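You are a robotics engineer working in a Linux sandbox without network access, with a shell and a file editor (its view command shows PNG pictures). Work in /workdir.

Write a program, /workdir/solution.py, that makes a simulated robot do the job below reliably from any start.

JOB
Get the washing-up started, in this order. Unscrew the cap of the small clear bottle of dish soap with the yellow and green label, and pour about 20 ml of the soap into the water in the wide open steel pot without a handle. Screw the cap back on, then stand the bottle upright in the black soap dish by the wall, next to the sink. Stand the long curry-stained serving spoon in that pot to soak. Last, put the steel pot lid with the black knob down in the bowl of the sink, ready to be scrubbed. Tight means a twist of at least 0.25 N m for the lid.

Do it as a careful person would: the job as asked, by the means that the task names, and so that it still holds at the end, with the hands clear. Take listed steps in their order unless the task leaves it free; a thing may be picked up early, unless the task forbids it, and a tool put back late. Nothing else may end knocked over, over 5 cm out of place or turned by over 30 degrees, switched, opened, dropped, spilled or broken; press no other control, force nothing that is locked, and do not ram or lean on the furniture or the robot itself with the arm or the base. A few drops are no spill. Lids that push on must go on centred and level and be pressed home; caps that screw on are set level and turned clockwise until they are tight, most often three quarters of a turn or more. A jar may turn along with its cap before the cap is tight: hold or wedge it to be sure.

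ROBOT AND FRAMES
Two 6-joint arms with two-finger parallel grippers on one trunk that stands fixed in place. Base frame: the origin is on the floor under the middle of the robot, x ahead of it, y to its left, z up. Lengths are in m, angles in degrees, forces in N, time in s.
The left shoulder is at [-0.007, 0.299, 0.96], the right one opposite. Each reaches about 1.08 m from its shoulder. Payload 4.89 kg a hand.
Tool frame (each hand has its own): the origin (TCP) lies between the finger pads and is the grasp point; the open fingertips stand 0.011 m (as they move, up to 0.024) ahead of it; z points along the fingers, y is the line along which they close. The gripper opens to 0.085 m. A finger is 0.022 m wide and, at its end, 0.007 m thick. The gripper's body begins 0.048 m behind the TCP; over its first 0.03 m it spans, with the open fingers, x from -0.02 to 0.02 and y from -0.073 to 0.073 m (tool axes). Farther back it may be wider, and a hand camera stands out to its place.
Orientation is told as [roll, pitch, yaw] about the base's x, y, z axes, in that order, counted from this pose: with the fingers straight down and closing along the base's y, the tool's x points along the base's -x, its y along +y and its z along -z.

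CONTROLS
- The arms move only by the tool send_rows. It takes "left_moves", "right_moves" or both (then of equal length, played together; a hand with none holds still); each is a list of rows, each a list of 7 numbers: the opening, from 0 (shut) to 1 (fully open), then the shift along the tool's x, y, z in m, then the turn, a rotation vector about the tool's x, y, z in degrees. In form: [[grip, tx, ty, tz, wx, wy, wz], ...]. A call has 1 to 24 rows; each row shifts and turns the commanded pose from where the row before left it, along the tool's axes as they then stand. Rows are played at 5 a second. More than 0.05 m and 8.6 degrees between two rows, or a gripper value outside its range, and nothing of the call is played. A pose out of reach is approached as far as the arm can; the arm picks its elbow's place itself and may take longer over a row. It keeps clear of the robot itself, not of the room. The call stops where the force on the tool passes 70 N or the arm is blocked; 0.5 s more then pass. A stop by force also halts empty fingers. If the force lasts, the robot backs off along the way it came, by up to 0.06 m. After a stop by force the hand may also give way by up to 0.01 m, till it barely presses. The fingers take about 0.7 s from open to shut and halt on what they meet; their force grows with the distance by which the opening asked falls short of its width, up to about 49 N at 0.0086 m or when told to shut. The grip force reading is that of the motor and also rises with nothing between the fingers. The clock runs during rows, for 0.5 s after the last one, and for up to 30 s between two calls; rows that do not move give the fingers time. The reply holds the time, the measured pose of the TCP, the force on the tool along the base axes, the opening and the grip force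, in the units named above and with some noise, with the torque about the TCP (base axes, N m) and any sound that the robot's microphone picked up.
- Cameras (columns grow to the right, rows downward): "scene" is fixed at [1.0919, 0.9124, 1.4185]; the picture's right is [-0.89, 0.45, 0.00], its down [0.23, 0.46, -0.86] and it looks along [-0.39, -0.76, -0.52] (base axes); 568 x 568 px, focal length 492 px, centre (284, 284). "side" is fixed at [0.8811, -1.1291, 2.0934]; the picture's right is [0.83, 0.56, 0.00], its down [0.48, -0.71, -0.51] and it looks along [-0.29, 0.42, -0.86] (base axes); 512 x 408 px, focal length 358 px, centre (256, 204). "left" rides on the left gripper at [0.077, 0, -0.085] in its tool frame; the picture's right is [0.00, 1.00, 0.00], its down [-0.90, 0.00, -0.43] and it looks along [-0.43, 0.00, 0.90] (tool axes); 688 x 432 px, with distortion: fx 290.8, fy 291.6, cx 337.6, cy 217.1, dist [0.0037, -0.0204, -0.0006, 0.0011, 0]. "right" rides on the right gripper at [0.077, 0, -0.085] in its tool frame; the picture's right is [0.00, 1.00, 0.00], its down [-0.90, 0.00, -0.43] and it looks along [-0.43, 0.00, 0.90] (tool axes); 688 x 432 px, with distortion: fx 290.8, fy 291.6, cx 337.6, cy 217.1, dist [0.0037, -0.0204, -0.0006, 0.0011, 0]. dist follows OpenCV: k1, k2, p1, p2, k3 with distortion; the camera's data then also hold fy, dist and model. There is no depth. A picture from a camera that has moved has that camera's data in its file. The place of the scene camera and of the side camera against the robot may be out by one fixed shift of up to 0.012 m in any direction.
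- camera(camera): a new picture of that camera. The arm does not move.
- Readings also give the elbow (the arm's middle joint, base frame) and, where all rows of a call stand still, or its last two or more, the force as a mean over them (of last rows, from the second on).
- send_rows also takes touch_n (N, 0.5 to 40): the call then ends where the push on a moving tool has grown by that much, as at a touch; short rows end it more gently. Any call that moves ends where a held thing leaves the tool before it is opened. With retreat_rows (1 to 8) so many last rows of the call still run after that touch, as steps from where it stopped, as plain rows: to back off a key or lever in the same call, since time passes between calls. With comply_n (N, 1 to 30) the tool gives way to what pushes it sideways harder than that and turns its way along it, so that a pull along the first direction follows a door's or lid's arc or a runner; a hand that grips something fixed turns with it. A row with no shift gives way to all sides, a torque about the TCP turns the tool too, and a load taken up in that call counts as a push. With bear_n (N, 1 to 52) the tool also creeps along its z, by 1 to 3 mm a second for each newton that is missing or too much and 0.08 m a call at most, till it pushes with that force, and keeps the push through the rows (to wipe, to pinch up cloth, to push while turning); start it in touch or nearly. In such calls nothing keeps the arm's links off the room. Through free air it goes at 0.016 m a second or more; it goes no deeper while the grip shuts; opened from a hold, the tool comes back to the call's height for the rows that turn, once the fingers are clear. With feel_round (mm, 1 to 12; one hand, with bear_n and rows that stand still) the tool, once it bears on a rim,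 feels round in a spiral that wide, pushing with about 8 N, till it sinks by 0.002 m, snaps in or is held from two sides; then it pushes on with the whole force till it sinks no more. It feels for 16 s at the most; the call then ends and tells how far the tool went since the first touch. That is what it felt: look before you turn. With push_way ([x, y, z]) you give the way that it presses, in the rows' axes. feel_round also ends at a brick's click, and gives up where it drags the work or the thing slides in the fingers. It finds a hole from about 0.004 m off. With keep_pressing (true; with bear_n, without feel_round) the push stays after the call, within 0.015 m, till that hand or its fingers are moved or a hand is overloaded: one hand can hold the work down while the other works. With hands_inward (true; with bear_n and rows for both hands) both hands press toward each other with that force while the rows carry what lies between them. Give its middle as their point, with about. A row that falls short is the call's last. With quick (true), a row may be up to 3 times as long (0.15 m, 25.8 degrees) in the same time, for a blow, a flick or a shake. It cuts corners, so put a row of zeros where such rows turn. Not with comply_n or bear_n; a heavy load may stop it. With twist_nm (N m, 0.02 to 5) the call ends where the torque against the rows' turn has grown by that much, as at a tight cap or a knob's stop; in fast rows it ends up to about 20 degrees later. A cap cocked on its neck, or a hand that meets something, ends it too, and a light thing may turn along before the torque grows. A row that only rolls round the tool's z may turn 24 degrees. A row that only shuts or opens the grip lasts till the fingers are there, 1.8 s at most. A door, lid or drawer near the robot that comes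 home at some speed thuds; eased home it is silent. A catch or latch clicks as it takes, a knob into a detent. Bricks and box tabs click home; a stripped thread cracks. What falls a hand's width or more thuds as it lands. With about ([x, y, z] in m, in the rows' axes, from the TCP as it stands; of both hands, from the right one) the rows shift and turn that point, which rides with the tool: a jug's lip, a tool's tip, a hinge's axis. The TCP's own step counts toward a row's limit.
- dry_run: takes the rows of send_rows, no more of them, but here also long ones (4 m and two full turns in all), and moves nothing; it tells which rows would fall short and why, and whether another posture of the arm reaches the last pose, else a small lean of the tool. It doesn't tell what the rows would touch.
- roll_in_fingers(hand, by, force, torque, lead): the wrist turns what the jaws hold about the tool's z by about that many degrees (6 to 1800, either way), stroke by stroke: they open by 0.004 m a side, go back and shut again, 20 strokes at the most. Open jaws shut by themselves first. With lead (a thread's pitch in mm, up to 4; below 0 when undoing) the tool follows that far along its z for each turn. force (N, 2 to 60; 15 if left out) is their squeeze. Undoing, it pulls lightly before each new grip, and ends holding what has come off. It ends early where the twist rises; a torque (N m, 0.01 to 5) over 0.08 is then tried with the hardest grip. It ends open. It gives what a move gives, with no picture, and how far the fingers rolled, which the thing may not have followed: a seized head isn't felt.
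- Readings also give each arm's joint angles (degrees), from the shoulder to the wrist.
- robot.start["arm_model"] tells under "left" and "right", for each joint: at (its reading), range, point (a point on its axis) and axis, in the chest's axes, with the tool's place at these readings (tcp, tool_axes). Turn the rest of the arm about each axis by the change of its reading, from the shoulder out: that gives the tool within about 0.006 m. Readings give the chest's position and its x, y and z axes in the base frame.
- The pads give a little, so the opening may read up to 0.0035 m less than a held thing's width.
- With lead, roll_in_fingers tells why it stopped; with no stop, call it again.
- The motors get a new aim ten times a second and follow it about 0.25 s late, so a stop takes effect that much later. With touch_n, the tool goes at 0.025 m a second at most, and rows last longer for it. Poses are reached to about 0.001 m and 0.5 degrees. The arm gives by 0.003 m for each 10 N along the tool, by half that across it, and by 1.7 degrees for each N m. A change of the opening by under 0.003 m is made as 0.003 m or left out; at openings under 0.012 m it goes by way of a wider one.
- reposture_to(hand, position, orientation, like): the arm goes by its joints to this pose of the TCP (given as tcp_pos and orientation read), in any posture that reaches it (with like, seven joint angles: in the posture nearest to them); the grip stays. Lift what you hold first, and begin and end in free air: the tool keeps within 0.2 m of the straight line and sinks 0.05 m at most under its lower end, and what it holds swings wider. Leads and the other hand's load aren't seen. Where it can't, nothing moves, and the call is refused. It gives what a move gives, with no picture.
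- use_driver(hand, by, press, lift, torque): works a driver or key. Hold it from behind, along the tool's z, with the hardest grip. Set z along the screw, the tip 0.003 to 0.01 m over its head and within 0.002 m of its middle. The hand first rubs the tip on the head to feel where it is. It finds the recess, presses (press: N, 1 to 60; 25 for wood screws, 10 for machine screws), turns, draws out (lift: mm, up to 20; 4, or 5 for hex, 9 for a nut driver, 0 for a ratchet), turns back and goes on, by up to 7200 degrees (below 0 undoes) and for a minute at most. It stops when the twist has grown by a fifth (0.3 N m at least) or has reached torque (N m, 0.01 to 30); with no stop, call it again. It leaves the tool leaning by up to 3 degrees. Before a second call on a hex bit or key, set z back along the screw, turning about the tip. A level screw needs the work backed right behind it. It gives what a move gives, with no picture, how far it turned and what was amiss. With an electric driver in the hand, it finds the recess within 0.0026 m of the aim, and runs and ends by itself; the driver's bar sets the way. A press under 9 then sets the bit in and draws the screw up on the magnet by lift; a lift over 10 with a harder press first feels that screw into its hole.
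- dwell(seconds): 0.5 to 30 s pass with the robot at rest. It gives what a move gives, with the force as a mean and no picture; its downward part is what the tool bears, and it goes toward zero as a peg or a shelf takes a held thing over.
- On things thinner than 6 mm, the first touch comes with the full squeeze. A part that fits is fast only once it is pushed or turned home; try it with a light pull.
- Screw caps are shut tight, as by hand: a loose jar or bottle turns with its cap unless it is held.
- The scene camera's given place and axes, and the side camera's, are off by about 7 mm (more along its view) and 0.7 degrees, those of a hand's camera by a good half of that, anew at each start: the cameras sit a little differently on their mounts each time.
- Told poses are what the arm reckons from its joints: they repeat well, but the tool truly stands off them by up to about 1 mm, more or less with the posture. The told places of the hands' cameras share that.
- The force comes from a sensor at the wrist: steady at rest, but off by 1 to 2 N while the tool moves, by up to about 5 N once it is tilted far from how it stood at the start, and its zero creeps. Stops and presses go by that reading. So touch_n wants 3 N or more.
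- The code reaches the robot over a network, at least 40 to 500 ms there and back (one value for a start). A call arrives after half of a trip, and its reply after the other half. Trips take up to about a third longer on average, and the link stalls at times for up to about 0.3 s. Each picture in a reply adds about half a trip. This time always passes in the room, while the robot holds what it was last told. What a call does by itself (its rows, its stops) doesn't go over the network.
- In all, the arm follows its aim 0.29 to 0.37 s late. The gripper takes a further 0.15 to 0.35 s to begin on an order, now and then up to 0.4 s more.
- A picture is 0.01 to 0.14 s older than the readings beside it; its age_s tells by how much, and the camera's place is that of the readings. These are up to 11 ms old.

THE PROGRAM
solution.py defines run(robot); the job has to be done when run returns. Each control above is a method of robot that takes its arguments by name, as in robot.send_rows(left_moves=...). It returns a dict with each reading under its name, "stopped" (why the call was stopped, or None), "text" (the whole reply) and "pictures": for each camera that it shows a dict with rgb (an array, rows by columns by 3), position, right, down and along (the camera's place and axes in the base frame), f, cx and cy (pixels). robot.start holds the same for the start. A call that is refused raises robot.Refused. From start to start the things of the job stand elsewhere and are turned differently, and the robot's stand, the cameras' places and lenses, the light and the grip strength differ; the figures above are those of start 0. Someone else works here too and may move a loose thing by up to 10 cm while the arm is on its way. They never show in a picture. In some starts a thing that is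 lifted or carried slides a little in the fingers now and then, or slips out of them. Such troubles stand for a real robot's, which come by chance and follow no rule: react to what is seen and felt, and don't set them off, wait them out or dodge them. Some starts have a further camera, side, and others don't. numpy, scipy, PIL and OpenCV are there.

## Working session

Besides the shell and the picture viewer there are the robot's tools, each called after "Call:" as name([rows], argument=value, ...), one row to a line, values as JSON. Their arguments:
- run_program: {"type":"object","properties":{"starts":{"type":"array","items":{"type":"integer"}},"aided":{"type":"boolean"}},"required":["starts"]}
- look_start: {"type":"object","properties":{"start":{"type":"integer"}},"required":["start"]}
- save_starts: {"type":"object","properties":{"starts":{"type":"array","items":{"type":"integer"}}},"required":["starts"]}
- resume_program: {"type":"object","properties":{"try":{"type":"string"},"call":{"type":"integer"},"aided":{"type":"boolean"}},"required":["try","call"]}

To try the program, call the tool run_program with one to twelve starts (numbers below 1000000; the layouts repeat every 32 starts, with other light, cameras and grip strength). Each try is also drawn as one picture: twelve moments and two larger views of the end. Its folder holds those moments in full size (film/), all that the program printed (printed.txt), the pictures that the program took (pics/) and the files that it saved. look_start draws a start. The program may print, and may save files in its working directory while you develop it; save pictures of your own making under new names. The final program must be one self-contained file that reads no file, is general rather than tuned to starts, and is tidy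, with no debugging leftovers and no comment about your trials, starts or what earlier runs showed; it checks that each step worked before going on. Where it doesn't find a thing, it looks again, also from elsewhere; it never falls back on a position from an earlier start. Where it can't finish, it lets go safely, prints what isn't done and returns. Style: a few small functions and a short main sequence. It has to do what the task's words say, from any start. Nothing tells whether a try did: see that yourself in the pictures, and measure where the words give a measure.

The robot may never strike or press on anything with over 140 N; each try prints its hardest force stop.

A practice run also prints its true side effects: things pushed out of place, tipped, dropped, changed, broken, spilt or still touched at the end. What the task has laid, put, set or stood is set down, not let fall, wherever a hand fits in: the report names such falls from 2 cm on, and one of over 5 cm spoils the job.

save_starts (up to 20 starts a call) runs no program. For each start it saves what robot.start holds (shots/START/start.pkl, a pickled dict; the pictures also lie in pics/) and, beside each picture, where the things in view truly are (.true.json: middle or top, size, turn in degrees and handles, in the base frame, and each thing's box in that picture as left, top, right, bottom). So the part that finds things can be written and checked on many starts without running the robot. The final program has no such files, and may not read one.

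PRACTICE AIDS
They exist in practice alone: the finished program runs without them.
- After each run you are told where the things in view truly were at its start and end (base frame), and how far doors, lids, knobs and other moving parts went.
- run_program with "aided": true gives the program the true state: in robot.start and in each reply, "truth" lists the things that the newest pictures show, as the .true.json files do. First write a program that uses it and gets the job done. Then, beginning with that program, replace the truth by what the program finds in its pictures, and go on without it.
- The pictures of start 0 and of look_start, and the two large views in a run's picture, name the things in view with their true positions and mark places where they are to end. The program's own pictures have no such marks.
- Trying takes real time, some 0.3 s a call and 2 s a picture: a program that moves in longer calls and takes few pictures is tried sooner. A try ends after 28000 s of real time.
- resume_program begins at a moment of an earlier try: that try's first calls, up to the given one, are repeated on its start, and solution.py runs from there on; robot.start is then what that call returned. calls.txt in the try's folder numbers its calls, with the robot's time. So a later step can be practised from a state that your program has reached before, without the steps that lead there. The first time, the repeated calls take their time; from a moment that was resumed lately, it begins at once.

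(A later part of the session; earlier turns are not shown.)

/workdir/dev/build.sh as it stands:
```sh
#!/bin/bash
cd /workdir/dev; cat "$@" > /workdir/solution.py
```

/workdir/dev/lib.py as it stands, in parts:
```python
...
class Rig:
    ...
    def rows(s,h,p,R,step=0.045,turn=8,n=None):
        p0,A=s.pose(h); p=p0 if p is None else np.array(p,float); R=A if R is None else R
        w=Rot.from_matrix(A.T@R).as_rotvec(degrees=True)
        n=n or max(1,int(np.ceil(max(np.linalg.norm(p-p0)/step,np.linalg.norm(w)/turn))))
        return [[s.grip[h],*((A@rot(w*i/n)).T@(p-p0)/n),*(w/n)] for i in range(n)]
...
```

```bash
cd /workdir/dev; df -h /workdir | tail -1; cat > rec.py <<'EOF'


# ---- development recorder (not part of the final program)
import pickle as _pickle, time as _time, sys as _sys, traceback as _tb
class _Rec:
    def __init__(s, robot):
        s._r = robot; s.start = robot.start; s.Refused = robot.Refused; s.log = []
    def __getattr__(s, name):
        def f(**k):
            r = getattr(s._r, name)(**k)
            fr = _sys._getframe(1); st = []
            while fr and len(st) < 8: st.append(fr.f_code.co_name); fr = fr.f_back
            e = {a: b for a, b in r.items() if a != 'pictures'}
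            e.update(call=name, args=k, stack=st, wall=_time.time()); s.log.append(e); return r
        return f
_run = run
def run(robot):
    rec = _Rec(robot); out = _sys.stdout
    class Tee:
        def write(s, t):
            open('log.txt', 'a').write(t)
            if t.startswith('!') or 'Not done' in t: out.write(t + '\n')
        def flush(s): pass
    _sys.stdout = Tee()
    try: _run(rec)
    except Exception: print('!' + _tb.format_exc()[-600:])
    finally:
        _sys.stdout = out; _pickle.dump(rec.log, open('log.pkl', 'wb'))
EOF
cat > a1.py <<'EOF'
import numpy as np
from scipy.spatial.transform import Rotation
np.set_printoptions(precision=4,suppress=True,linewidth=170)
UP = np.array([0., 0., 1.]); DOWN_AXES = np.diag([-1., 1., -1.]); COUNTER=0.85
def rot(v): return Rotation.from_rotvec(v, degrees=True).as_matrix()
def heading(az): return rot(az*UP)[:,0]
def tool(az, dip=90): return rot(az*UP) @ rot([0, dip-90, 0]) @ DOWN_AXES
def at(xy,z): return np.array([xy[0],xy[1],z])
def wrap(a): return (a+180)%360-180
class Trouble(Exception): pass
T={}
class Hand:
    def __init__(s, robot, side, readings):
        s.robot, s.side, s.readings = robot, side, readings; s.opening=1.0
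        s.mirror = 1 if side=='left' else -1
        s.shoulder = np.array(robot.start['arm_model'][side]['point'][0])+robot.start['chest position']
    def read(s,n): return np.array(s.readings[f'{s.side}_{n}'])
    @property
    def pos(s): return s.read('tcp_pos')
    @property
    def axes(s): return Rotation.from_euler('xyz', s.read('orientation'), degrees=True).as_matrix() @ DOWN_AXES
    def call(s,name,**k):
        r=getattr(s.robot,name)(**k); s.readings.update(r)
        for t in r.get('truth',[]):
            if 'centre' in t or t['name'] not in T: T[t['name']]=t
        if r['stopped']: print('stop',r.get('clock'),s.side,name,r['stopped'])
        return r
    def send(s,rows,**k):
        for i in range(0,len(rows),24):
            r=s.call('send_rows',**{s.side+'_moves':[[s.opening,*map(float,x)] for x in rows[i:i+24]]},**k)
            if r['stopped']: break
        if r['stopped'] and 'touch_n' not in k and 'twist_nm' not in k: raise Trouble(r['stopped'])
        return r
    def follow(s,poses,step=0.04,turn=8,**k):
        p0,A=s.pos,s.axes; rows=[]
        for p,R in poses:
            w=Rotation.from_matrix(A.T@R).as_rotvec(degrees=True)
            n=max(1,int(np.ceil(max(np.linalg.norm(p-p0)/step,np.linalg.norm(w)/turn))))
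            rows+=[[*((A@rot(w*i/n)).T@(p-p0)/n),*(w/n)] for i in range(n)]; p0,A=p,R
        r=s.send(rows,**k)
        if not r['stopped'] and np.linalg.norm(s.pos-p0)>0.006: print('SHORT',s.side,p0,s.pos)
        return r
    def move(s,p=None,R=None,**k): return s.follow([(s.pos if p is None else p, s.axes if R is None else R)],**k)
    def grip(s,w):
        s.opening=min(1.0,w/0.085); s.send([[0]*6]); return float(s.read('width'))
    def look(s,tag=''):
        r=s.call('camera',camera=s.side); print('PIC',len(s.robot.log),s.side,tag); return r['pictures'][s.side]
    def bearing(s,p):
        d=p[:2]-s.shoulder[:2]; return np.degrees(np.arctan2(d[1],d[0])+s.mirror*np.arcsin(0.134/np.linalg.norm(d)))
    def stretch(s,p,R):
        w=p-0.242*R[:,2]; side=heading(s.bearing(w)+90); link=np.cross(R[:,2],side)
        return np.linalg.norm(w+0.134*s.mirror*side-0.1*link/np.linalg.norm(link)-s.shoulder)
    def lean(s,R,points):
        side=heading(s.bearing(points[0])+90)
        for a in range(0,70,5):
            A=rot(-a*side)@R
            if all(s.stretch(p,A)<0.795 for p in points): break
        return A
    def lower(s,depth,step=0.002): return s.move(s.pos-depth*UP,step=step,touch_n=3)['stopped']
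def tr(n): return np.array(T[n].get('centre',T[n].get('top')))
def rel(h,n):
    t=T[n]; print('  rel',n,h.axes.T@(np.array(t['centre'])-h.pos),'yaw',t['yaw'],'tilt',t.get('tilt'),t.get('foot_top_z'),'w',h.read('width'))
W=np.array([0.71,-0.28,COUNTER]); CAP=COUNTER+0.152
def pour_pose(pot,t):
    k=min(t,90)/90
    return at(pot,0.955+0.11-0.03*k)-[0,0.075,0], rot([-t,0,0])@tool(20*k,30)
def carry(h,b,goal,floor,high):
    az=h.bearing(b); A=h.lean(tool(az),[at(b,CAP+0.07),at(goal,CAP+high+0.01)]); z=A[:,2]
    B=rot(UP*(h.bearing(goal)-az))@A
    h.follow([(at(b,CAP+0.04)-0.05*z,A)]); h.look('cap hover'); b=tr('dish soap bottle')
    h.move(at(b,CAP)-0.008*z,step=0.02); h.look('cap at'); b=tr('dish soap bottle'); h.move(at(b,CAP)-0.008*z)
    h.grip(0); rel(h,'dish soap bottle')
    g=at(goal,CAP+floor)-0.008*B[:,2]
    h.follow([(h.pos+high*UP,A),(g+(high-floor)*UP,B)],step=0.03); h.look('cap carried'); rel(h,'dish soap bottle')
    h.move(g+0.015*UP,step=0.02); h.lower(0.03); print('set',h.pos-g);rel(h,'dish soap bottle')
    h.grip(0.085); h.move(h.pos+0.04*UP-0.05*h.axes[:,2]); h.look('cap set'); rel(h,'dish soap bottle')
def run(robot):
    rd=dict(robot.start); L,R=Hand(robot,'left',rd),Hand(robot,'right',rd)
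    for t in robot.start['truth']: T[t['name']]=t
    L.move(np.array([0.68,0.36,1.2]),tool(0,85)); L.look('survey')
    R.move(np.array([0.70,-0.1,1.25]),tool(10,75)); R.look('survey')
    b=tr('dish soap bottle'); far=lambda h:np.linalg.norm((b-h.shoulder)[:2])
    h=R if far(R)<max(0.96,far(L)) else L
    if h is L: R.move(np.array([0.5,-0.6,1.22]),tool(-20))
    carry(h,b,W,0,0.06)
    L.move(np.array([0.55,0.1,1.15]),tool(0,50))
    b=tr('dish soap bottle')
    R.move(at(b,CAP+0.08),tool(0)); R.look('W hover')
    R.move(at(b,CAP+0.008)); R.look('W at'); R.grip(0); R.move(at(W,CAP+0.012))
    A=tool(0,30); p=W+0.085*UP
    L.follow([(p-0.13*A[:,2]+0.06*UP,A),(p-0.06*A[:,2],A)]); L.look('yaw0')
    d=wrap(-T['dish soap bottle']['yaw']); R.follow([(R.pos,tool(d/2)),(R.pos,tool(np.clip(d,-165,165)))]); L.look('yaw1'); rel(R,'dish soap bottle')
    R.lower(0.012,0.001); print('set',R.pos)
    L.move(p,step=0.02); L.look('open'); print('body',L.grip(0.03)); L.look('gripped'); rel(L,'dish soap bottle')
    r=R.call('roll_in_fingers',hand='right',by=-900,force=30,lead=-3); print(r['text'].split('\n')[-3:],R.pos); R.opening=0.0
    c0=R.pos; R.move(c0+0.03*UP,step=0.01); R.look('cap off'); rel(R,'lid');rel(L,'dish soap bottle'); L.look('level0')
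    az=np.degrees(np.arctan2(-R.axes[1,0],-R.axes[0,0]))
    R.follow([(c0+0.08*UP,R.axes),(c0+0.12*UP+[-0.03,-0.05,0],tool(az/2)),(c0+0.15*UP+[-0.05,-0.12,0],tool(0))]); 
    L.look('level0b')
    R.move(np.array([0.62,-0.42,1.3]),tool(30,60))
    pot=tr('rice pot')
    L.follow([(p+0.13*UP,A),pour_pose(pot,0)],step=0.03)
    R.move(at(pot,1.26)+[-0.03,-0.25,0],tool(80,70)); R.look('pot'); print('pot moved',tr('rice pot')-pot); pot=tr('rice pot'); rel(L,'dish soap bottle');rel(R,'lid')
    L.move(*pour_pose(pot,0)); L.look('level1')
    L.follow([pour_pose(pot,t) for t in np.linspace(0,99,15)[1:]]); L.call('dwell',seconds=4); R.look('pouring'); rel(L,'dish soap bottle')
    L.follow([pour_pose(pot,t) for t in np.linspace(99,0,15)[1:]]); L.look('level2'); rel(L,'dish soap bottle')
    R.move(np.array([0.62,-0.42,1.3]),tool(30,60))
    L.follow([(p+0.13*UP,A),(p+0.012*UP,A)],step=0.03); L.lower(0.024,0.0015); print('set',L.pos-p); L.look('level3'); rel(L,'dish soap bottle')
    L.grip(0.055); L.move(p); L.call('dwell',seconds=15); L.look('level4'); L.grip(0.03); rel(L,'dish soap bottle')
    R.move(c0+0.04*UP,tool(0)); R.look('neck'); rel(R,'lid')
    off=tr('dish soap bottle')-tr('lid'); R.move(R.pos+off*[1,1,0]-0.02*UP); R.look('neck near')
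    R.lower(0.035,0.0015); print('cap on',R.pos-c0,R.read('wrist_force')); rel(R,'lid'); R.look('cap on')
    r=R.call('roll_in_fingers',hand='right',by=900,force=20,lead=3,torque=0.4); print(r['text'].split('\n')[-3:],R.pos); rel(R,'lid');rel(L,'dish soap bottle')
    R.grip(0.045); az=np.degrees(np.arctan2(-R.axes[1,0],-R.axes[0,0])); R.follow([(R.pos,tool(az/2)),(R.pos,tool(0))]); R.grip(0); t0=R.read('torque')
    r=R.send([[0,0,0,0,0,2]]*15,twist_nm=0.3); print('twist',R.read('torque')-t0,R.read('orientation'),R.read('wrist_force'));rel(R,'lid')
    R.grip(0.085); R.move(R.pos+0.07*UP); L.grip(0.085); L.move(p-0.06*A[:,2]); L.look('capped'); L.follow([(p-0.13*A[:,2]+0.08*UP,A),(np.array([0.6,0.2,1.2]),tool(0,70))])
    R.follow([(np.array([0.65,-0.5,1.2]),tool(-20)),(np.array([0.5,-1.08,1.15]),tool(-70,75))]); R.look('dish')
    goal=tr('scrub pad')+[-0.085,0.015,0] if 'scrub pad' in T else tr('black soap dish')+[-0.04,0.005,0]
    R.move(np.array([0.65,-0.5,1.2]),tool(-20))
    carry(R,tr('dish soap bottle'),goal,0.004,0.08)
    R.move(np.array([0.55,-0.85,1.2]),tool(-50))
    # spoon
    L.move(np.array([0.68,0.36,1.2]),tool(0,85)); L.look('survey2')
    def spoon():
        s=T['serving spoon']; g=np.array(s['centre'])-0.028*heading(s['yaw']); a=L.bearing(g); return g,a+np.clip(wrap(s['yaw']-a),-165,165)
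    g,az=spoon(); A=L.lean(tool(az),[at(g,1.0)])
    L.follow([(at(g,1.12),tool(az/2)),(at(g,1.0),A)]); L.look('spoon hover'); g,az=spoon(); A=L.lean(tool(az),[at(g,1.0)])
    L.opening=0.55; L.move(at(g,0.905),A); L.look('spoon near'); g,az=spoon(); L.move(at(g,0.89)); print(L.move(at(g,0.876),step=0.004,touch_n=5)['stopped'])
    print('spoon w',L.grip(0)); rel(L,'serving spoon'); L.move(at(g,1.03),step=0.03); L.look('spoon held'); rel(L,'serving spoon')
    pot=tr('rice pot'); a=L.bearing(pot); psi=a+(100 if az>a else -100); e=heading(psi); B=tool(psi,90+38); d=np.cos(np.radians(38))*e-np.sin(np.radians(38))*UP
    tip=at(pot,0.858)+0.055*e; P=tip-0.162*d-0.018*B[:,2]
    L.follow([(at(g,1.09),tool((az+psi)/2)),(at(P,1.1),tool(psi))],step=0.03); L.look('spoon over pot'); rel(L,'serving spoon')
    L.follow([(P+0.07*UP,B),(P+0.015*UP,B)],step=0.02); L.look('spoon in'); L.lower(0.03); print('spoon set',L.pos-P); rel(L,'serving spoon')
    piv=L.pos+0.018*B[:,2]+0.162*d; ax=heading(psi+90); P=L.pos
    L.follow([(piv+rot(-k*ax)@(P-piv),rot(-k*ax)@B) for k in range(1,12)],touch_n=3); print('rim',L.pos,L.read('orientation')); rel(L,'serving spoon')
    L.grip(0.035); L.move(L.pos-0.07*L.axes[:,2],step=0.02); L.look('spoon left'); rel(L,'serving spoon')
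    L.opening=1.0; L.follow([(at(pot,1.15)+[-0.05,0.05,0],tool(psi/2)),(np.array([0.66,0.3,1.2]),tool(0,85))]); L.look('spoon end')
    # lid
    R.move(np.array([0.16,-0.92,1.22]),tool(-90,85)); R.look('sink'); sink=tr('sink')+[0,0.012,0]
    R.move(np.array([0.6,-0.88,1.2]),tool(-50)); R.look('lid survey'); c=tr('pot lid')
    A=R.lean(tool(R.bearing(c)),[at(c,0.99)]); z=A[:,2]
    R.move(at(c,0.899)-0.08*z,A); R.look('lid hover'); c=tr('pot lid')
    R.move(at(c,0.899)-0.01*z,step=0.02); R.look('lid at'); c=tr('pot lid'); R.move(at(c,0.899)-0.01*z); print('knob',R.grip(0)); rel(R,'pot lid')
    B=rot(UP*(R.bearing(sink)-R.bearing(c)))@A; P=at(sink,0.729)-0.01*B[:,2]
    R.follow([(R.pos+0.07*UP,A),(P+0.24*UP,B)],step=0.03); R.look('lid carried'); rel(R,'pot lid')
    R.move(P+0.02*UP,step=0.03); R.lower(0.04); print('lid set',R.pos-P); rel(R,'pot lid')
    R.grip(0.085); R.move(R.pos+0.15*UP); R.look('lid end'); R.move(R.pos+[0.1,0.15,0.2])
EOF
./build.sh a1.py rec.py
```

```text
/dev/vda        252G  1.8G   80G   3% /
```

Call:
run_program(starts=[0,3,5,6,9,12,14,17,19,23,26,30], aided=true)

```text
start 0: the program ran to its end; ended at 313 s after 134 calls; force stops 0; side effects: none; picture: runs/008_start0/film.png
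truly, at the start (base frame, m): dish soap bottle middle [0.697, -0.003, 0.93], turned 21.0 degrees; rice pot middle [0.8, 0.25, 0.902], turned -180.0 degrees; black soap dish top [0.555, -1.184, 0.854], turned 180.0 degrees; serving spoon middle [0.754, 0.498, 0.861], turned 56.0 degrees; pot lid middle [0.739, -0.95, 0.878], turned -83.0 degrees; sink top [0.14, -1.0, 0.68], turned -180.0 degrees; lid middle [0.697, -0.003, 1.002], turned 21.0 degrees
truly, at the end (base frame, m): dish soap bottle middle [0.503, -1.176, 0.934], turned -61.0 degrees; rice pot middle [0.8, 0.249, 0.902], turned -179.0 degrees; black soap dish top [0.555, -1.184, 0.854], turned -180.0 degrees; serving spoon middle [0.807, 0.202, 0.927], turned 98.0 degrees; rice pot top [0.8, 0.249, 0.854], turned -179.0 degrees; pot lid middle [0.139, -0.988, 0.708], turned -131.0 degrees; sink top [0.14, -1.0, 0.68], turned -180.0 degrees; left tap handle middle [0.211, -1.181, 1.093], turned to 0.0 degrees (shut 0.0, open 90.0); tap spout middle [0.14, -1.182, 1.223], turned to 0.0 degrees (shut 0.0, open -75.0); right tap handle middle [0.069, -1.181, 1.093], turned to 0.0 degrees (shut 0.0, open 90.0); lid middle [0.503, -1.176, 1.007], turned -158.0 degrees
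truly, parts that move: spray bottle trigger turns from 0 (shut) to 20 (open) degrees: -0 at the start, -0 to -0 on the way, -0 at the end; left tap handle turns from 0 (shut) to 90 (open) degrees: 0 at the start, 0 to 0 on the way, 0 at the end; sink wall socket switch turns from -7 (shut) to 7 (open) degrees: -7 at the start, -7 to -7 on the way, -7 at the end; tap spout turns from 0 (shut) to -75 (open) degrees: 0 at the start, 0 to 0 on the way, 0 at the end; right tap handle turns from 0 (shut) to 90 (open) degrees: 0 at the start, 0 to 0 on the way, 0 at the end; dial turns from 0 (shut) to 355 (open) degrees: 0 at the start, 0 to 0 on the way, 0 at the end; kettle switch turns from 0 (shut) to 14 (open) degrees: 0 at the start, 0 to 0 on the way, 0 at the end; hob front left knob turns from 0 (shut) to 160 (open) degrees: 0 at the start, 0 to 0 on the way, 0 at the end

start 3: the program ran to its end; ended at 309 s after 134 calls; force stops 0; side effects: none; picture: runs/008_start3/film.png
truly, at the start (base frame, m): dish soap bottle middle [0.88, -0.226, 0.93], turned -113.0 degrees; rice pot middle [0.782, 0.157, 0.902], turned -39.0 degrees; black soap dish top [0.604, -1.284, 0.854], turned 180.0 degrees; serving spoon middle [0.751, 0.421, 0.861], turned -170.0 degrees; pot lid middle [0.694, -0.894, 0.878], turned 38.0 degrees; sink top [0.19, -1.1, 0.68], turned 180.0 degrees
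truly, at the end (base frame, m): dish soap bottle middle [0.553, -1.276, 0.934], turned -70.0 degrees; rice pot middle [0.782, 0.156, 0.902], turned -39.0 degrees; black soap dish top [0.604, -1.284, 0.854], turned 180.0 degrees; serving spoon middle [0.774, 0.114, 0.924], turned 104.0 degrees; rice pot top [0.782, 0.156, 0.854], turned -39.0 degrees; pot lid middle [0.191, -1.088, 0.708], turned -5.0 degrees; sink top [0.19, -1.1, 0.68], turned 180.0 degrees; left tap handle middle [0.26, -1.281, 1.093], turned to 0.0 degrees (shut 0.0, open 90.0); tap spout middle [0.189, -1.282, 1.223], turned to 0.0 degrees (shut 0.0, open -75.0); right tap handle middle [0.118, -1.281, 1.093], turned to 0.0 degrees (shut 0.0, open 90.0); lid middle [0.553, -1.276, 1.007], turned 159.0 degrees
truly, parts that move: left tap handle turns from 0 (shut) to 90 (open) degrees: 0 at the start, 0 to 0 on the way, 0 at the end; tap spout turns from 0 (shut) to -75 (open) degrees: 0 at the start, 0 to 0 on the way, 0 at the end; right tap handle turns from 0 (shut) to 90 (open) degrees: 0 at the start, 0 to 0 on the way, 0 at the end; sink wall socket switch turns from -7 (shut) to 7 (open) degrees: -7 at the start, -7 to -7 on the way, -7 at the end; dial turns from 0 (shut) to 355 (open) degrees: 0 at the start, 0 to 0 on the way, 0 at the end; kettle switch turns from 0 (shut) to 14 (open) degrees: 0 at the start, 0 to 0 on the way, 0 at the end; hob front left knob turns from 0 (shut) to 160 (open) degrees: 0 at the start, 0 to 0 on the way, 0 at the end; hob back left knob turns from 0 (shut) to 160 (open) degrees: 0 at the start, 0 to 0 on the way, 0 at the end

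start 5: the program ran to its end; ended at 302 s after 135 calls; force stops 0; side effects: none; picture: runs/008_start5/film.png
truly, at the start (base frame, m): dish soap bottle middle [0.947, 0.148, 0.93], turned -25.0 degrees; rice pot middle [0.747, 0.166, 0.902], turned -104.0 degrees; black soap dish top [0.604, -1.234, 0.854], turned 180.0 degrees; serving spoon middle [0.753, 0.597, 0.861], turned 142.0 degrees; pot lid middle [0.674, -0.936, 0.878], turned 42.0 degrees; sink top [0.19, -1.05, 0.68], turned 180.0 degrees
truly, at the end (base frame, m): dish soap bottle middle [0.554, -1.225, 0.934], turned -76.0 degrees; rice pot middle [0.747, 0.165, 0.902], turned -104.0 degrees; black soap dish top [0.604, -1.234, 0.854], turned 180.0 degrees; serving spoon middle [0.748, 0.116, 0.927], turned 89.0 degrees; rice pot top [0.747, 0.165, 0.854], turned -104.0 degrees; pot lid middle [0.191, -1.04, 0.708], turned 2.0 degrees; sink top [0.19, -1.05, 0.68], turned 180.0 degrees; left tap handle middle [0.26, -1.231, 1.093], turned to 0.0 degrees (shut 0.0, open 90.0); tap spout middle [0.189, -1.232, 1.223], turned to 0.0 degrees (shut 0.0, open -75.0); right tap handle middle [0.118, -1.231, 1.093], turned to 0.0 degrees (shut 0.0, open 90.0); lid middle [0.554, -1.225, 1.007], turned 144.0 degrees
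truly, parts that move: soap dispenser pump slides from 0 (shut) to 13 (open) mm: -0 at the start, -0 to -0 on the way, -0 at the end; spray bottle trigger turns from 0 (shut) to 20 (open) degrees: -0 at the start, -0 to -0 on the way, -0 at the end; left tap handle turns from 0 (shut) to 90 (open) degrees: 0 at the start, 0 to 0 on the way, 0 at the end; tap spout turns from 0 (shut) to -75 (open) degrees: 0 at the start, 0 to 0 on the way, 0 at the end; right tap handle turns from 0 (shut) to 90 (open) degrees: 0 at the start, 0 to 0 on the way, 0 at the end; sink wall socket switch turns from -7 (shut) to 7 (open) degrees: -7 at the start, -7 to -7 on the way, -7 at the end; dial turns from 0 (shut) to 355 (open) degrees: 0 at the start, 0 to 0 on the way, 0 at the end; hob front left knob turns from 0 (shut) to 160 (open) degrees: 0 at the start, 0 to 0 on the way, 0 at the end

start 6: the program ran to its end; ended at 278 s after 104 calls; force stops 0; side effects: none; picture: runs/008_start6/film.png
truly, at the start (base frame, m): dish soap bottle middle [0.654, -0.001, 0.93], turned -71.0 degrees; rice pot middle [0.831, 0.17, 0.902], turned -1.0 degrees; black soap dish top [0.555, -1.234, 0.854], turned 180.0 degrees; serving spoon middle [0.716, 0.474, 0.861], turned 121.0 degrees; rice pot top [0.831, 0.17, 0.854], turned -1.0 degrees; pot lid middle [0.659, -0.913, 0.878], turned 101.0 degrees; sink top [0.14, -1.05, 0.68], turned -180.0 degrees; lid middle [0.654, -0.001, 1.002], turned -71.0 degrees
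truly, at the end (base frame, m): dish soap bottle middle [0.504, -1.225, 0.934], turned -61.0 degrees; rice pot middle [0.831, 0.17, 0.902], turned -1.0 degrees; black soap dish top [0.555, -1.234, 0.854], turned 180.0 degrees; serving spoon middle [0.728, 0.453, 0.861], turned 121.0 degrees; rice pot top [0.831, 0.17, 0.854], turned -1.0 degrees; pot lid middle [0.659, -0.913, 0.878], turned 101.0 degrees; sink top [0.14, -1.05, 0.68], turned -180.0 degrees; checked wiping cloth middle [0.955, 0.5, 0.853], its own corners [[1.027, 0.571, 0.851], [1.021, 0.572, 0.853], [1.02, 0.569, 0.854], [1.024, 0.564, 0.856]], 26% lying open; dial middle [0.91, 0.645, 0.898], turned to 0.0 degrees (shut 0.0, open 355.0); sponge middle [0.955, 0.34, 0.866]; kitchen timer middle [0.91, 0.645, 0.867], turned -90.0 degrees; milk jug middle [1.0, 0.65, 0.9], turned -90.0 degrees; hob front left knob middle [0.815, 0.795, 0.87], turned to 0.0 degrees (shut 0.0, open 160.0); lid middle [0.504, -1.225, 1.007], turned -75.0 degrees; hob back left knob middle [0.935, 0.795, 0.87], turned to 0.0 degrees (shut 0.0, open 160.0); sink plug middle [1.085, 0.245, 0.863], turned -180.0 degrees
truly, parts that move: spray bottle trigger turns from 0 (shut) to 20 (open) degrees: -0 at the start, -0 to -0 on the way, -0 at the end; left tap handle turns from 0 (shut) to 90 (open) degrees: 0 at the start, 0 to 0 on the way, 0 at the end; sink wall socket switch turns from -7 (shut) to 7 (open) degrees: -7 at the start, -7 to -7 on the way, -7 at the end; tap spout turns from 0 (shut) to -75 (open) degrees: 0 at the start, 0 to 0 on the way, 0 at the end; right tap handle turns from 0 (shut) to 90 (open) degrees: 0 at the start, 0 to 0 on the way, 0 at the end; dial turns from 0 (shut) to 355 (open) degrees: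 0 at the start, 0 to 0 on the way, 0 at the end; kettle switch turns from 0 (shut) to 14 (open) degrees: 0 at the start, 0 to 0 on the way, 0 at the end; hob front left knob turns from 0 (shut) to 160 (open) degrees: 0 at the start, 0 to 0 on the way, 0 at the end
!llow([(s.pos if p is None else p, s.axes if R is None else R)],**k)
                                          ~~~~~~~~^^^^^^^^^^^^^^^^^^^^^^^^^^^^^^^^^^^^^^^^^^^^^^^^^^^^^^^^^^^^^^^
  File "solution.py", line 40, in follow
    r=s.send(rows,**k)
  File "solution.py", line 32, in send
    if r['stopped'] and 'touch_n' not in k and 'twist_nm' not in k: raise Trouble(r['stopped'])
                                                                    ^^^^^^^^^^^^^^^^^^^^^^^^^^^
<run_path>.Trouble: stopped in row 6 (left hand): the held thing left the tool; the commanded pose is now the measured one

start 9: the program ran to its end; ended at 308 s after 134 calls; force stops 0; side effects: none; picture: runs/008_start9/film.png
truly, at the start (base frame, m): dish soap bottle middle [0.777, -0.052, 0.93], turned -24.0 degrees; rice pot middle [0.765, 0.125, 0.902], turned -15.0 degrees; black soap dish top [0.554, -1.334, 0.854], turned 180.0 degrees; serving spoon middle [0.662, 0.479, 0.861], turned 75.0 degrees; pot lid middle [0.527, -0.95, 0.878], turned 178.0 degrees
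truly, at the end (base frame, m): dish soap bottle middle [0.505, -1.328, 0.934], turned -83.0 degrees; rice pot middle [0.765, 0.124, 0.902], turned -15.0 degrees; black soap dish top [0.554, -1.334, 0.854], turned 180.0 degrees; serving spoon middle [0.762, 0.076, 0.926], turned 87.0 degrees; rice pot top [0.765, 0.124, 0.854], turned -15.0 degrees; pot lid middle [0.141, -1.139, 0.708], turned 137.0 degrees; left tap handle middle [0.21, -1.331, 1.093], turned to 0.0 degrees (shut 0.0, open 90.0); right tap handle middle [0.068, -1.331, 1.093], turned to 0.0 degrees (shut 0.0, open 90.0); lid middle [0.505, -1.328, 1.007], turned 1.0 degrees; sponge middle [0.955, 0.24, 0.866]
truly, parts that move: dial turns from 0 (shut) to 355 (open) degrees: 0 at the start, 0 to 0 on the way, 0 at the end; left tap handle turns from 0 (shut) to 90 (open) degrees: 0 at the start, 0 to 0 on the way, 0 at the end; tap spout turns from 0 (shut) to -75 (open) degrees: 0 at the start, 0 to 0 on the way, 0 at the end; sink wall socket switch turns from -7 (shut) to 7 (open) degrees: -7 at the start, -7 to -7 on the way, -7 at the end; right tap handle turns from 0 (shut) to 90 (open) degrees: 0 at the start, 0 to 0 on the way, 0 at the end; hob front left knob turns from 0 (shut) to 160 (open) degrees: 0 at the start, 0 to 0 on the way, 0 at the end; hob back left knob turns from 0 (shut) to 160 (open) degrees: 0 at the start, 0 to 0 on the way, 0 at the end; kettle switch turns from 0 (shut) to 14 (open) degrees: 0 at the start, 0 to 0 on the way, 0 at the end

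start 12: the program ran to its end; ended at 297 s after 134 calls; force stops 0; side effects: none; picture: runs/008_start12/film.png
truly, at the start (base frame, m): dish soap bottle middle [0.828, -0.162, 0.93], turned -14.0 degrees; rice pot middle [0.725, 0.167, 0.902], turned -19.0 degrees; black soap dish top [0.555, -1.284, 0.854], turned 180.0 degrees; serving spoon middle [0.707, 0.457, 0.861], turned 24.0 degrees; rice pot top [0.725, 0.167, 0.854], turned -19.0 degrees; pot lid middle [0.711, -0.838, 0.878], turned 123.0 degrees
truly, at the end (base frame, m): dish soap bottle middle [0.503, -1.277, 0.934], turned -83.0 degrees; rice pot middle [0.725, 0.166, 0.902], turned -18.0 degrees; black soap dish top [0.555, -1.284, 0.854], turned 180.0 degrees; serving spoon middle [0.727, 0.117, 0.927], turned 91.0 degrees; rice pot top [0.725, 0.166, 0.854], turned -18.0 degrees; pot lid middle [0.14, -1.087, 0.708], turned 71.0 degrees; left tap handle middle [0.211, -1.281, 1.093], turned to 0.0 degrees (shut 0.0, open 90.0); tap spout middle [0.14, -1.282, 1.223], turned to 0.0 degrees (shut 0.0, open -75.0); right tap handle middle [0.069, -1.281, 1.093], turned to 0.0 degrees (shut 0.0, open 90.0); lid middle [0.503, -1.277, 1.007], turned 169.0 degrees; sponge middle [0.955, 0.29, 0.866]
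truly, parts that move: dial turns from 0 (shut) to 355 (open) degrees: 0 at the start, 0 to 0 on the way, 0 at the end; left tap handle turns from 0 (shut) to 90 (open) degrees: 0 at the start, 0 to 0 on the way, 0 at the end; sink wall socket switch turns from -7 (shut) to 7 (open) degrees: -7 at the start, -7 to -7 on the way, -7 at the end; tap spout turns from 0 (shut) to -75 (open) degrees: 0 at the start, 0 to 0 on the way, 0 at the end; right tap handle turns from 0 (shut) to 90 (open) degrees: 0 at the start, 0 to 0 on the way, 0 at the end; hob front left knob turns from 0 (shut) to 160 (open) degrees: 0 at the start, 0 to 0 on the way, 0 at the end; kettle switch turns from 0 (shut) to 14 (open) degrees: 0 at the start, 0 to 0 on the way, 0 at the end; hob back left knob turns from 0 (shut) to 160 (open) degrees: 0 at the start, 0 to 0 on the way, 0 at the end

start 14: the program ran to its end; ended at 293 s after 134 calls; force stops 0; side effects: none; picture: runs/008_start14/film.png
truly, at the start (base frame, m): dish soap bottle middle [0.81, -0.078, 0.93], turned -151.0 degrees; rice pot middle [0.699, 0.091, 0.902], turned -168.0 degrees; black soap dish top [0.555, -1.334, 0.854], turned 180.0 degrees; serving spoon middle [0.745, 0.345, 0.861], turned -153.0 degrees; rice pot top [0.699, 0.091, 0.854], turned -168.0 degrees; pot lid middle [0.464, -0.981, 0.878], turned 2.0 degrees
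truly, at the end (base frame, m): dish soap bottle middle [0.503, -1.328, 0.934], turned -78.0 degrees; rice pot middle [0.699, 0.092, 0.902], turned -168.0 degrees; black soap dish top [0.555, -1.334, 0.854], turned 180.0 degrees; serving spoon middle [0.721, 0.136, 0.927], turned -117.0 degrees; rice pot top [0.699, 0.092, 0.854], turned -168.0 degrees; pot lid middle [0.14, -1.137, 0.708], turned -26.0 degrees; left tap handle middle [0.211, -1.331, 1.093], turned to 0.0 degrees (shut 0.0, open 90.0); tap spout middle [0.14, -1.332, 1.223], turned to 0.0 degrees (shut 0.0, open -75.0); right tap handle middle [0.069, -1.331, 1.093], turned to 0.0 degrees (shut 0.0, open 90.0); lid middle [0.503, -1.328, 1.007], turned -149.0 degrees
truly, parts that move: dial turns from 0 (shut) to 355 (open) degrees: 0 at the start, 0 to 0 on the way, 0 at the end; left tap handle turns from 0 (shut) to 90 (open) degrees: 0 at the start, 0 to 0 on the way, 0 at the end; tap spout turns from 0 (shut) to -75 (open) degrees: 0 at the start, 0 to 0 on the way, 0 at the end; sink wall socket switch turns from -7 (shut) to 7 (open) degrees: -7 at the start, -7 to -7 on the way, -7 at the end; right tap handle turns from 0 (shut) to 90 (open) degrees: 0 at the start, 0 to 0 on the way, 0 at the end; kettle switch turns from 0 (shut) to 14 (open) degrees: 0 at the start, 0 to 0 on the way, 0 at the end; hob front left knob turns from 0 (shut) to 160 (open) degrees: 0 at the start, 0 to 0 on the way, 0 at the end; hob back left knob turns from 0 (shut) to 160 (open) degrees: 0 at the start, 0 to 0 on the way, 0 at the end

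start 17: the program ran to its end; ended at 301 s after 134 calls; force stops 0; side effects: none; picture: runs/008_start17/film.png
truly, at the start (base frame, m): dish soap bottle middle [0.803, -0.171, 0.93], turned -56.0 degrees; rice pot middle [0.783, 0.135, 0.902], turned -63.0 degrees; black soap dish top [0.604, -1.334, 0.854], turned 180.0 degrees; serving spoon middle [0.832, 0.464, 0.861], turned -85.0 degrees; pot lid middle [0.745, -0.968, 0.878], turned -76.0 degrees; sink top [0.19, -1.15, 0.68], turned 180.0 degrees; lid middle [0.803, -0.171, 1.002], turned -56.0 degrees
truly, at the end (base frame, m): dish soap bottle middle [0.554, -1.328, 0.934], turned -71.0 degrees; rice pot middle [0.784, 0.136, 0.902], turned -63.0 degrees; black soap dish top [0.604, -1.334, 0.854], turned 180.0 degrees; serving spoon middle [0.802, 0.18, 0.927], turned -112.0 degrees; rice pot top [0.784, 0.136, 0.854], turned -63.0 degrees; pot lid middle [0.191, -1.138, 0.708], turned -119.0 degrees; sink top [0.19, -1.15, 0.68], turned 180.0 degrees; left tap handle middle [0.26, -1.331, 1.093], turned to 0.0 degrees (shut 0.0, open 90.0); tap spout middle [0.189, -1.332, 1.223], turned to 0.0 degrees (shut 0.0, open -75.0); right tap handle middle [0.118, -1.331, 1.093], turned to 0.0 degrees (shut 0.0, open 90.0); lid middle [0.554, -1.328, 1.007], turned 139.0 degrees
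truly, parts that move: left tap handle turns from 0 (shut) to 90 (open) degrees: 0 at the start, 0 to 0 on the way, 0 at the end; tap spout turns from 0 (shut) to -75 (open) degrees: 0 at the start, 0 to 0 on the way, 0 at the end; sink wall socket switch turns from -7 (shut) to 7 (open) degrees: -7 at the start, -7 to -7 on the way, -7 at the end; right tap handle turns from 0 (shut) to 90 (open) degrees: 0 at the start, 0 to 0 on the way, 0 at the end; dial turns from 0 (shut) to 355 (open) degrees: 0 at the start, 0 to 0 on the way, 0 at the end; hob front left knob turns from 0 (shut) to 160 (open) degrees: 0 at the start, 0 to 0 on the way, 0 at the end; hob back left knob turns from 0 (shut) to 160 (open) degrees: 0 at the start, 0 to 0 on the way, 0 at the end; kettle switch turns from 0 (shut) to 14 (open) degrees: 0 at the start, 0 to 0 on the way, 0 at the end

start 19: the program ran to its end; ended at 266 s after 127 calls; force stops 0; side effects: none; picture: runs/008_start19/film.png
truly, at the start (base frame, m): dish soap bottle middle [0.628, -0.007, 0.93], turned -165.0 degrees; rice pot middle [0.8, 0.1, 0.902], turned 180.0 degrees; black soap dish top [0.554, -1.334, 0.854], turned 180.0 degrees; serving spoon middle [0.79, 0.371, 0.861], turned 68.0 degrees; rice pot top [0.8, 0.1, 0.854], turned 180.0 degrees; pot lid middle [0.555, -1.057, 0.878], turned 73.0 degrees; lid middle [0.628, -0.007, 1.002], turned -165.0 degrees
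truly, at the end (base frame, m): dish soap bottle middle [0.505, -1.327, 0.934], turned -66.0 degrees; rice pot middle [0.8, 0.099, 0.902], turned 180.0 degrees; black soap dish top [0.554, -1.334, 0.854], turned 180.0 degrees; serving spoon middle [0.796, 0.051, 0.927], turned 87.0 degrees; rice pot top [0.8, 0.099, 0.854], turned 180.0 degrees; pot lid middle [0.555, -1.057, 0.878], turned 71.0 degrees; sink top [0.14, -1.15, 0.68], turned 180.0 degrees; lid middle [0.505, -1.327, 1.007], turned -166.0 degrees; black soap dish middle [0.547, -1.333, 0.875], turned 180.0 degrees; scrub pad middle [0.589, -1.341, 0.86]; left tap handle middle [0.21, -1.331, 1.093], turned to 0.0 degrees (shut 0.0, open 90.0)
truly, parts that move: dial turns from 0 (shut) to 355 (open) degrees: 0 at the start, 0 to 0 on the way, 0 at the end; spray bottle trigger turns from 0 (shut) to 20 (open) degrees: -0 at the start, -0 to -0 on the way, -0 at the end; left tap handle turns from 0 (shut) to 90 (open) degrees: 0 at the start, 0 to 0 on the way, 0 at the end; tap spout turns from 0 (shut) to -75 (open) degrees: 0 at the start, 0 to 0 on the way, 0 at the end; sink wall socket switch turns from -7 (shut) to 7 (open) degrees: -7 at the start, -7 to -7 on the way, -7 at the end; right tap handle turns from 0 (shut) to 90 (open) degrees: 0 at the start, 0 to 0 on the way, 0 at the end; kettle switch turns from 0 (shut) to 14 (open) degrees: 0 at the start, 0 to 0 on the way, 0 at the end; hob front left knob turns from 0 (shut) to 160 (open) degrees: 0 at the start, 0 to 0 on the way, 0 at the end
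!n.py", line 145, in run
    R.follow([(R.pos+0.07*UP,A),(P+0.24*UP,B)],step=0.03); R.look('lid carried'); rel(R,'pot lid')
    ~~~~~~~~^^^^^^^^^^^^^^^^^^^^^^^^^^^^^^^^^^^^^^^^^^^^^
  File "solution.py", line 40, in follow
    r=s.send(rows,**k)
  File "solution.py", line 32, in send
    if r['stopped'] and 'touch_n' not in k and 'twist_nm' not in k: raise Trouble(r['stopped'])
                                                                    ^^^^^^^^^^^^^^^^^^^^^^^^^^^
<run_path>.Trouble: stopped in row 4 (right hand): the held thing left the tool; the commanded pose is now the measured one

start 23: the program ran to its end; ended at 286 s after 134 calls; force stops 0; side effects: none; picture: runs/008_start23/film.png
truly, at the start (base frame, m): dish soap bottle middle [0.727, -0.135, 0.93], turned -24.0 degrees; rice pot middle [0.719, 0.05, 0.902], turned 87.0 degrees; black soap dish top [0.554, -1.334, 0.854], turned 180.0 degrees; serving spoon middle [0.698, 0.263, 0.861], turned -176.0 degrees; rice pot top [0.719, 0.05, 0.854], turned 87.0 degrees; pot lid middle [0.597, -1.088, 0.878], turned 1.0 degrees; sink top [0.14, -1.15, 0.68], turned 180.0 degrees
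truly, at the end (base frame, m): dish soap bottle middle [0.504, -1.325, 0.934], turned -81.0 degrees; rice pot middle [0.719, 0.051, 0.902], turned 86.0 degrees; black soap dish top [0.554, -1.334, 0.854], turned 180.0 degrees; serving spoon middle [0.733, 0.092, 0.925], turned -135.0 degrees; rice pot top [0.719, 0.051, 0.854], turned 86.0 degrees; pot lid middle [0.14, -1.139, 0.708], turned -33.0 degrees; sink top [0.14, -1.15, 0.68], turned 180.0 degrees; left tap handle middle [0.21, -1.331, 1.093], turned to 0.0 degrees (shut 0.0, open 90.0); tap spout middle [0.139, -1.332, 1.223], turned to 0.0 degrees (shut 0.0, open -75.0); right tap handle middle [0.068, -1.331, 1.093], turned to 0.0 degrees (shut 0.0, open 90.0); lid middle [0.504, -1.325, 1.007], turned 163.0 degrees; sponge middle [0.955, 0.24, 0.866]
truly, parts that move: dial turns from 0 (shut) to 355 (open) degrees: 0 at the start, 0 to 0 on the way, 0 at the end; left tap handle turns from 0 (shut) to 90 (open) degrees: 0 at the start, 0 to 0 on the way, 0 at the end; tap spout turns from 0 (shut) to -75 (open) degrees: 0 at the start, 0 to 0 on the way, 0 at the end; sink wall socket switch turns from -7 (shut) to 7 (open) degrees: -7 at the start, -7 to -7 on the way, -7 at the end; right tap handle turns from 0 (shut) to 90 (open) degrees: 0 at the start, 0 to 0 on the way, 0 at the end; kettle switch turns from 0 (shut) to 14 (open) degrees: 0 at the start, 0 to 0 on the way, 0 at the end; second drawer slides from 0 (shut) to 475 (open) mm: 0 at the start, 0 to 0 on the way, 0 at the end; hob front left knob turns from 0 (shut) to 160 (open) degrees: 0 at the start, 0 to 0 on the way, 0 at the end

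start 26: the program ran to its end; ended at 301 s after 134 calls; force stops 0; side effects: none; picture: runs/008_start26/film.png
truly, at the start (base frame, m): dish soap bottle middle [0.832, -0.033, 0.93], turned 100.0 degrees; rice pot middle [0.864, 0.135, 0.902], turned 81.0 degrees; black soap dish top [0.605, -1.234, 0.854], turned 180.0 degrees; serving spoon middle [0.818, 0.504, 0.861], turned 100.0 degrees; pot lid middle [0.563, -0.922, 0.878], turned -19.0 degrees; sink top [0.19, -1.05, 0.68], turned -180.0 degrees
truly, at the end (base frame, m): dish soap bottle middle [0.554, -1.227, 0.934], turned -78.0 degrees; rice pot middle [0.864, 0.135, 0.902], turned 81.0 degrees; black soap dish top [0.605, -1.234, 0.854], turned 180.0 degrees; serving spoon middle [0.873, 0.081, 0.929], turned 75.0 degrees; rice pot top [0.864, 0.135, 0.854], turned 81.0 degrees; pot lid middle [0.191, -1.038, 0.708], turned -54.0 degrees; sink top [0.19, -1.05, 0.68], turned -180.0 degrees; left tap handle middle [0.261, -1.231, 1.093], turned to 0.0 degrees (shut 0.0, open 90.0); tap spout middle [0.19, -1.232, 1.223], turned to 0.0 degrees (shut 0.0, open -75.0); right tap handle middle [0.119, -1.231, 1.093], turned to 0.0 degrees (shut 0.0, open 90.0); lid middle [0.554, -1.227, 1.007], turned -78.0 degrees
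truly, parts that move: left tap handle turns from 0 (shut) to 90 (open) degrees: 0 at the start, 0 to 0 on the way, 0 at the end; tap spout turns from 0 (shut) to -75 (open) degrees: 0 at the start, 0 to 0 on the way, 0 at the end; right tap handle turns from 0 (shut) to 90 (open) degrees: 0 at the start, 0 to 0 on the way, 0 at the end; sink wall socket switch turns from -7 (shut) to 7 (open) degrees: -7 at the start, -7 to -7 on the way, -7 at the end; dial turns from 0 (shut) to 355 (open) degrees: 0 at the start, 0 to 0 on the way, 0 at the end; kettle switch turns from 0 (shut) to 14 (open) degrees: 0 at the start, 0 to 0 on the way, 0 at the end; hob front left knob turns from 0 (shut) to 160 (open) degrees: 0 at the start, 0 to 0 on the way, 0 at the end; hob back left knob turns from 0 (shut) to 160 (open) degrees: 0 at the start, 0 to 0 on the way, 0 at the end

start 30: the program ran to its end; ended at 330 s after 135 calls; force stops 0; side effects: none; picture: runs/008_start30/film.png
truly, at the start (base frame, m): dish soap bottle middle [0.806, -0.141, 0.93], turned -27.0 degrees; rice pot middle [0.745, 0.041, 0.902], turned -178.0 degrees; black soap dish top [0.605, -1.284, 0.854], turned 180.0 degrees; serving spoon middle [0.769, 0.507, 0.861], turned -165.0 degrees; rice pot top [0.745, 0.041, 0.854], turned -178.0 degrees; pot lid middle [0.741, -0.987, 0.878], turned 131.0 degrees; sink top [0.19, -1.1, 0.68], turned -180.0 degrees
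truly, at the end (base frame, m): dish soap bottle middle [0.554, -1.275, 0.934], turned -73.0 degrees; rice pot middle [0.745, 0.04, 0.902], turned -177.0 degrees; black soap dish top [0.605, -1.284, 0.854], turned 180.0 degrees; serving spoon middle [0.731, -0.003, 0.925], turned 97.0 degrees; rice pot top [0.745, 0.04, 0.854], turned -177.0 degrees; pot lid middle [0.191, -1.089, 0.708], turned 89.0 degrees; left tap handle middle [0.261, -1.281, 1.093], turned to 0.0 degrees (shut 0.0, open 90.0); tap spout middle [0.19, -1.282, 1.223], turned to 0.0 degrees (shut 0.0, open -75.0); right tap handle middle [0.119, -1.281, 1.093], turned to 0.0 degrees (shut 0.0, open 90.0); lid middle [0.554, -1.275, 1.007], turned 163.0 degrees
truly, parts that move: left tap handle turns from 0 (shut) to 90 (open) degrees: 0 at the start, 0 to 0 on the way, 0 at the end; tap spout turns from 0 (shut) to -75 (open) degrees: 0 at the start, 0 to 0 on the way, 0 at the end; right tap handle turns from 0 (shut) to 90 (open) degrees: 0 at the start, 0 to 0 on the way, 0 at the end; sink wall socket switch turns from -7 (shut) to 7 (open) degrees: -7 at the start, -7 to -7 on the way, -7 at the end; dial turns from 0 (shut) to 355 (open) degrees: 0 at the start, 0 to 0 on the way, 0 at the end; hob front left knob turns from 0 (shut) to 160 (open) degrees: 0 at the start, 0 to 0 on the way, 0 at the end; hob back left knob turns from 0 (shut) to 160 (open) degrees: 0 at the start, 0 to 0 on the way, 0 at the end; kettle switch turns from 0 (shut) to 14 (open) degrees: 0 at the start, 0 to 0 on the way, 0 at the end
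```

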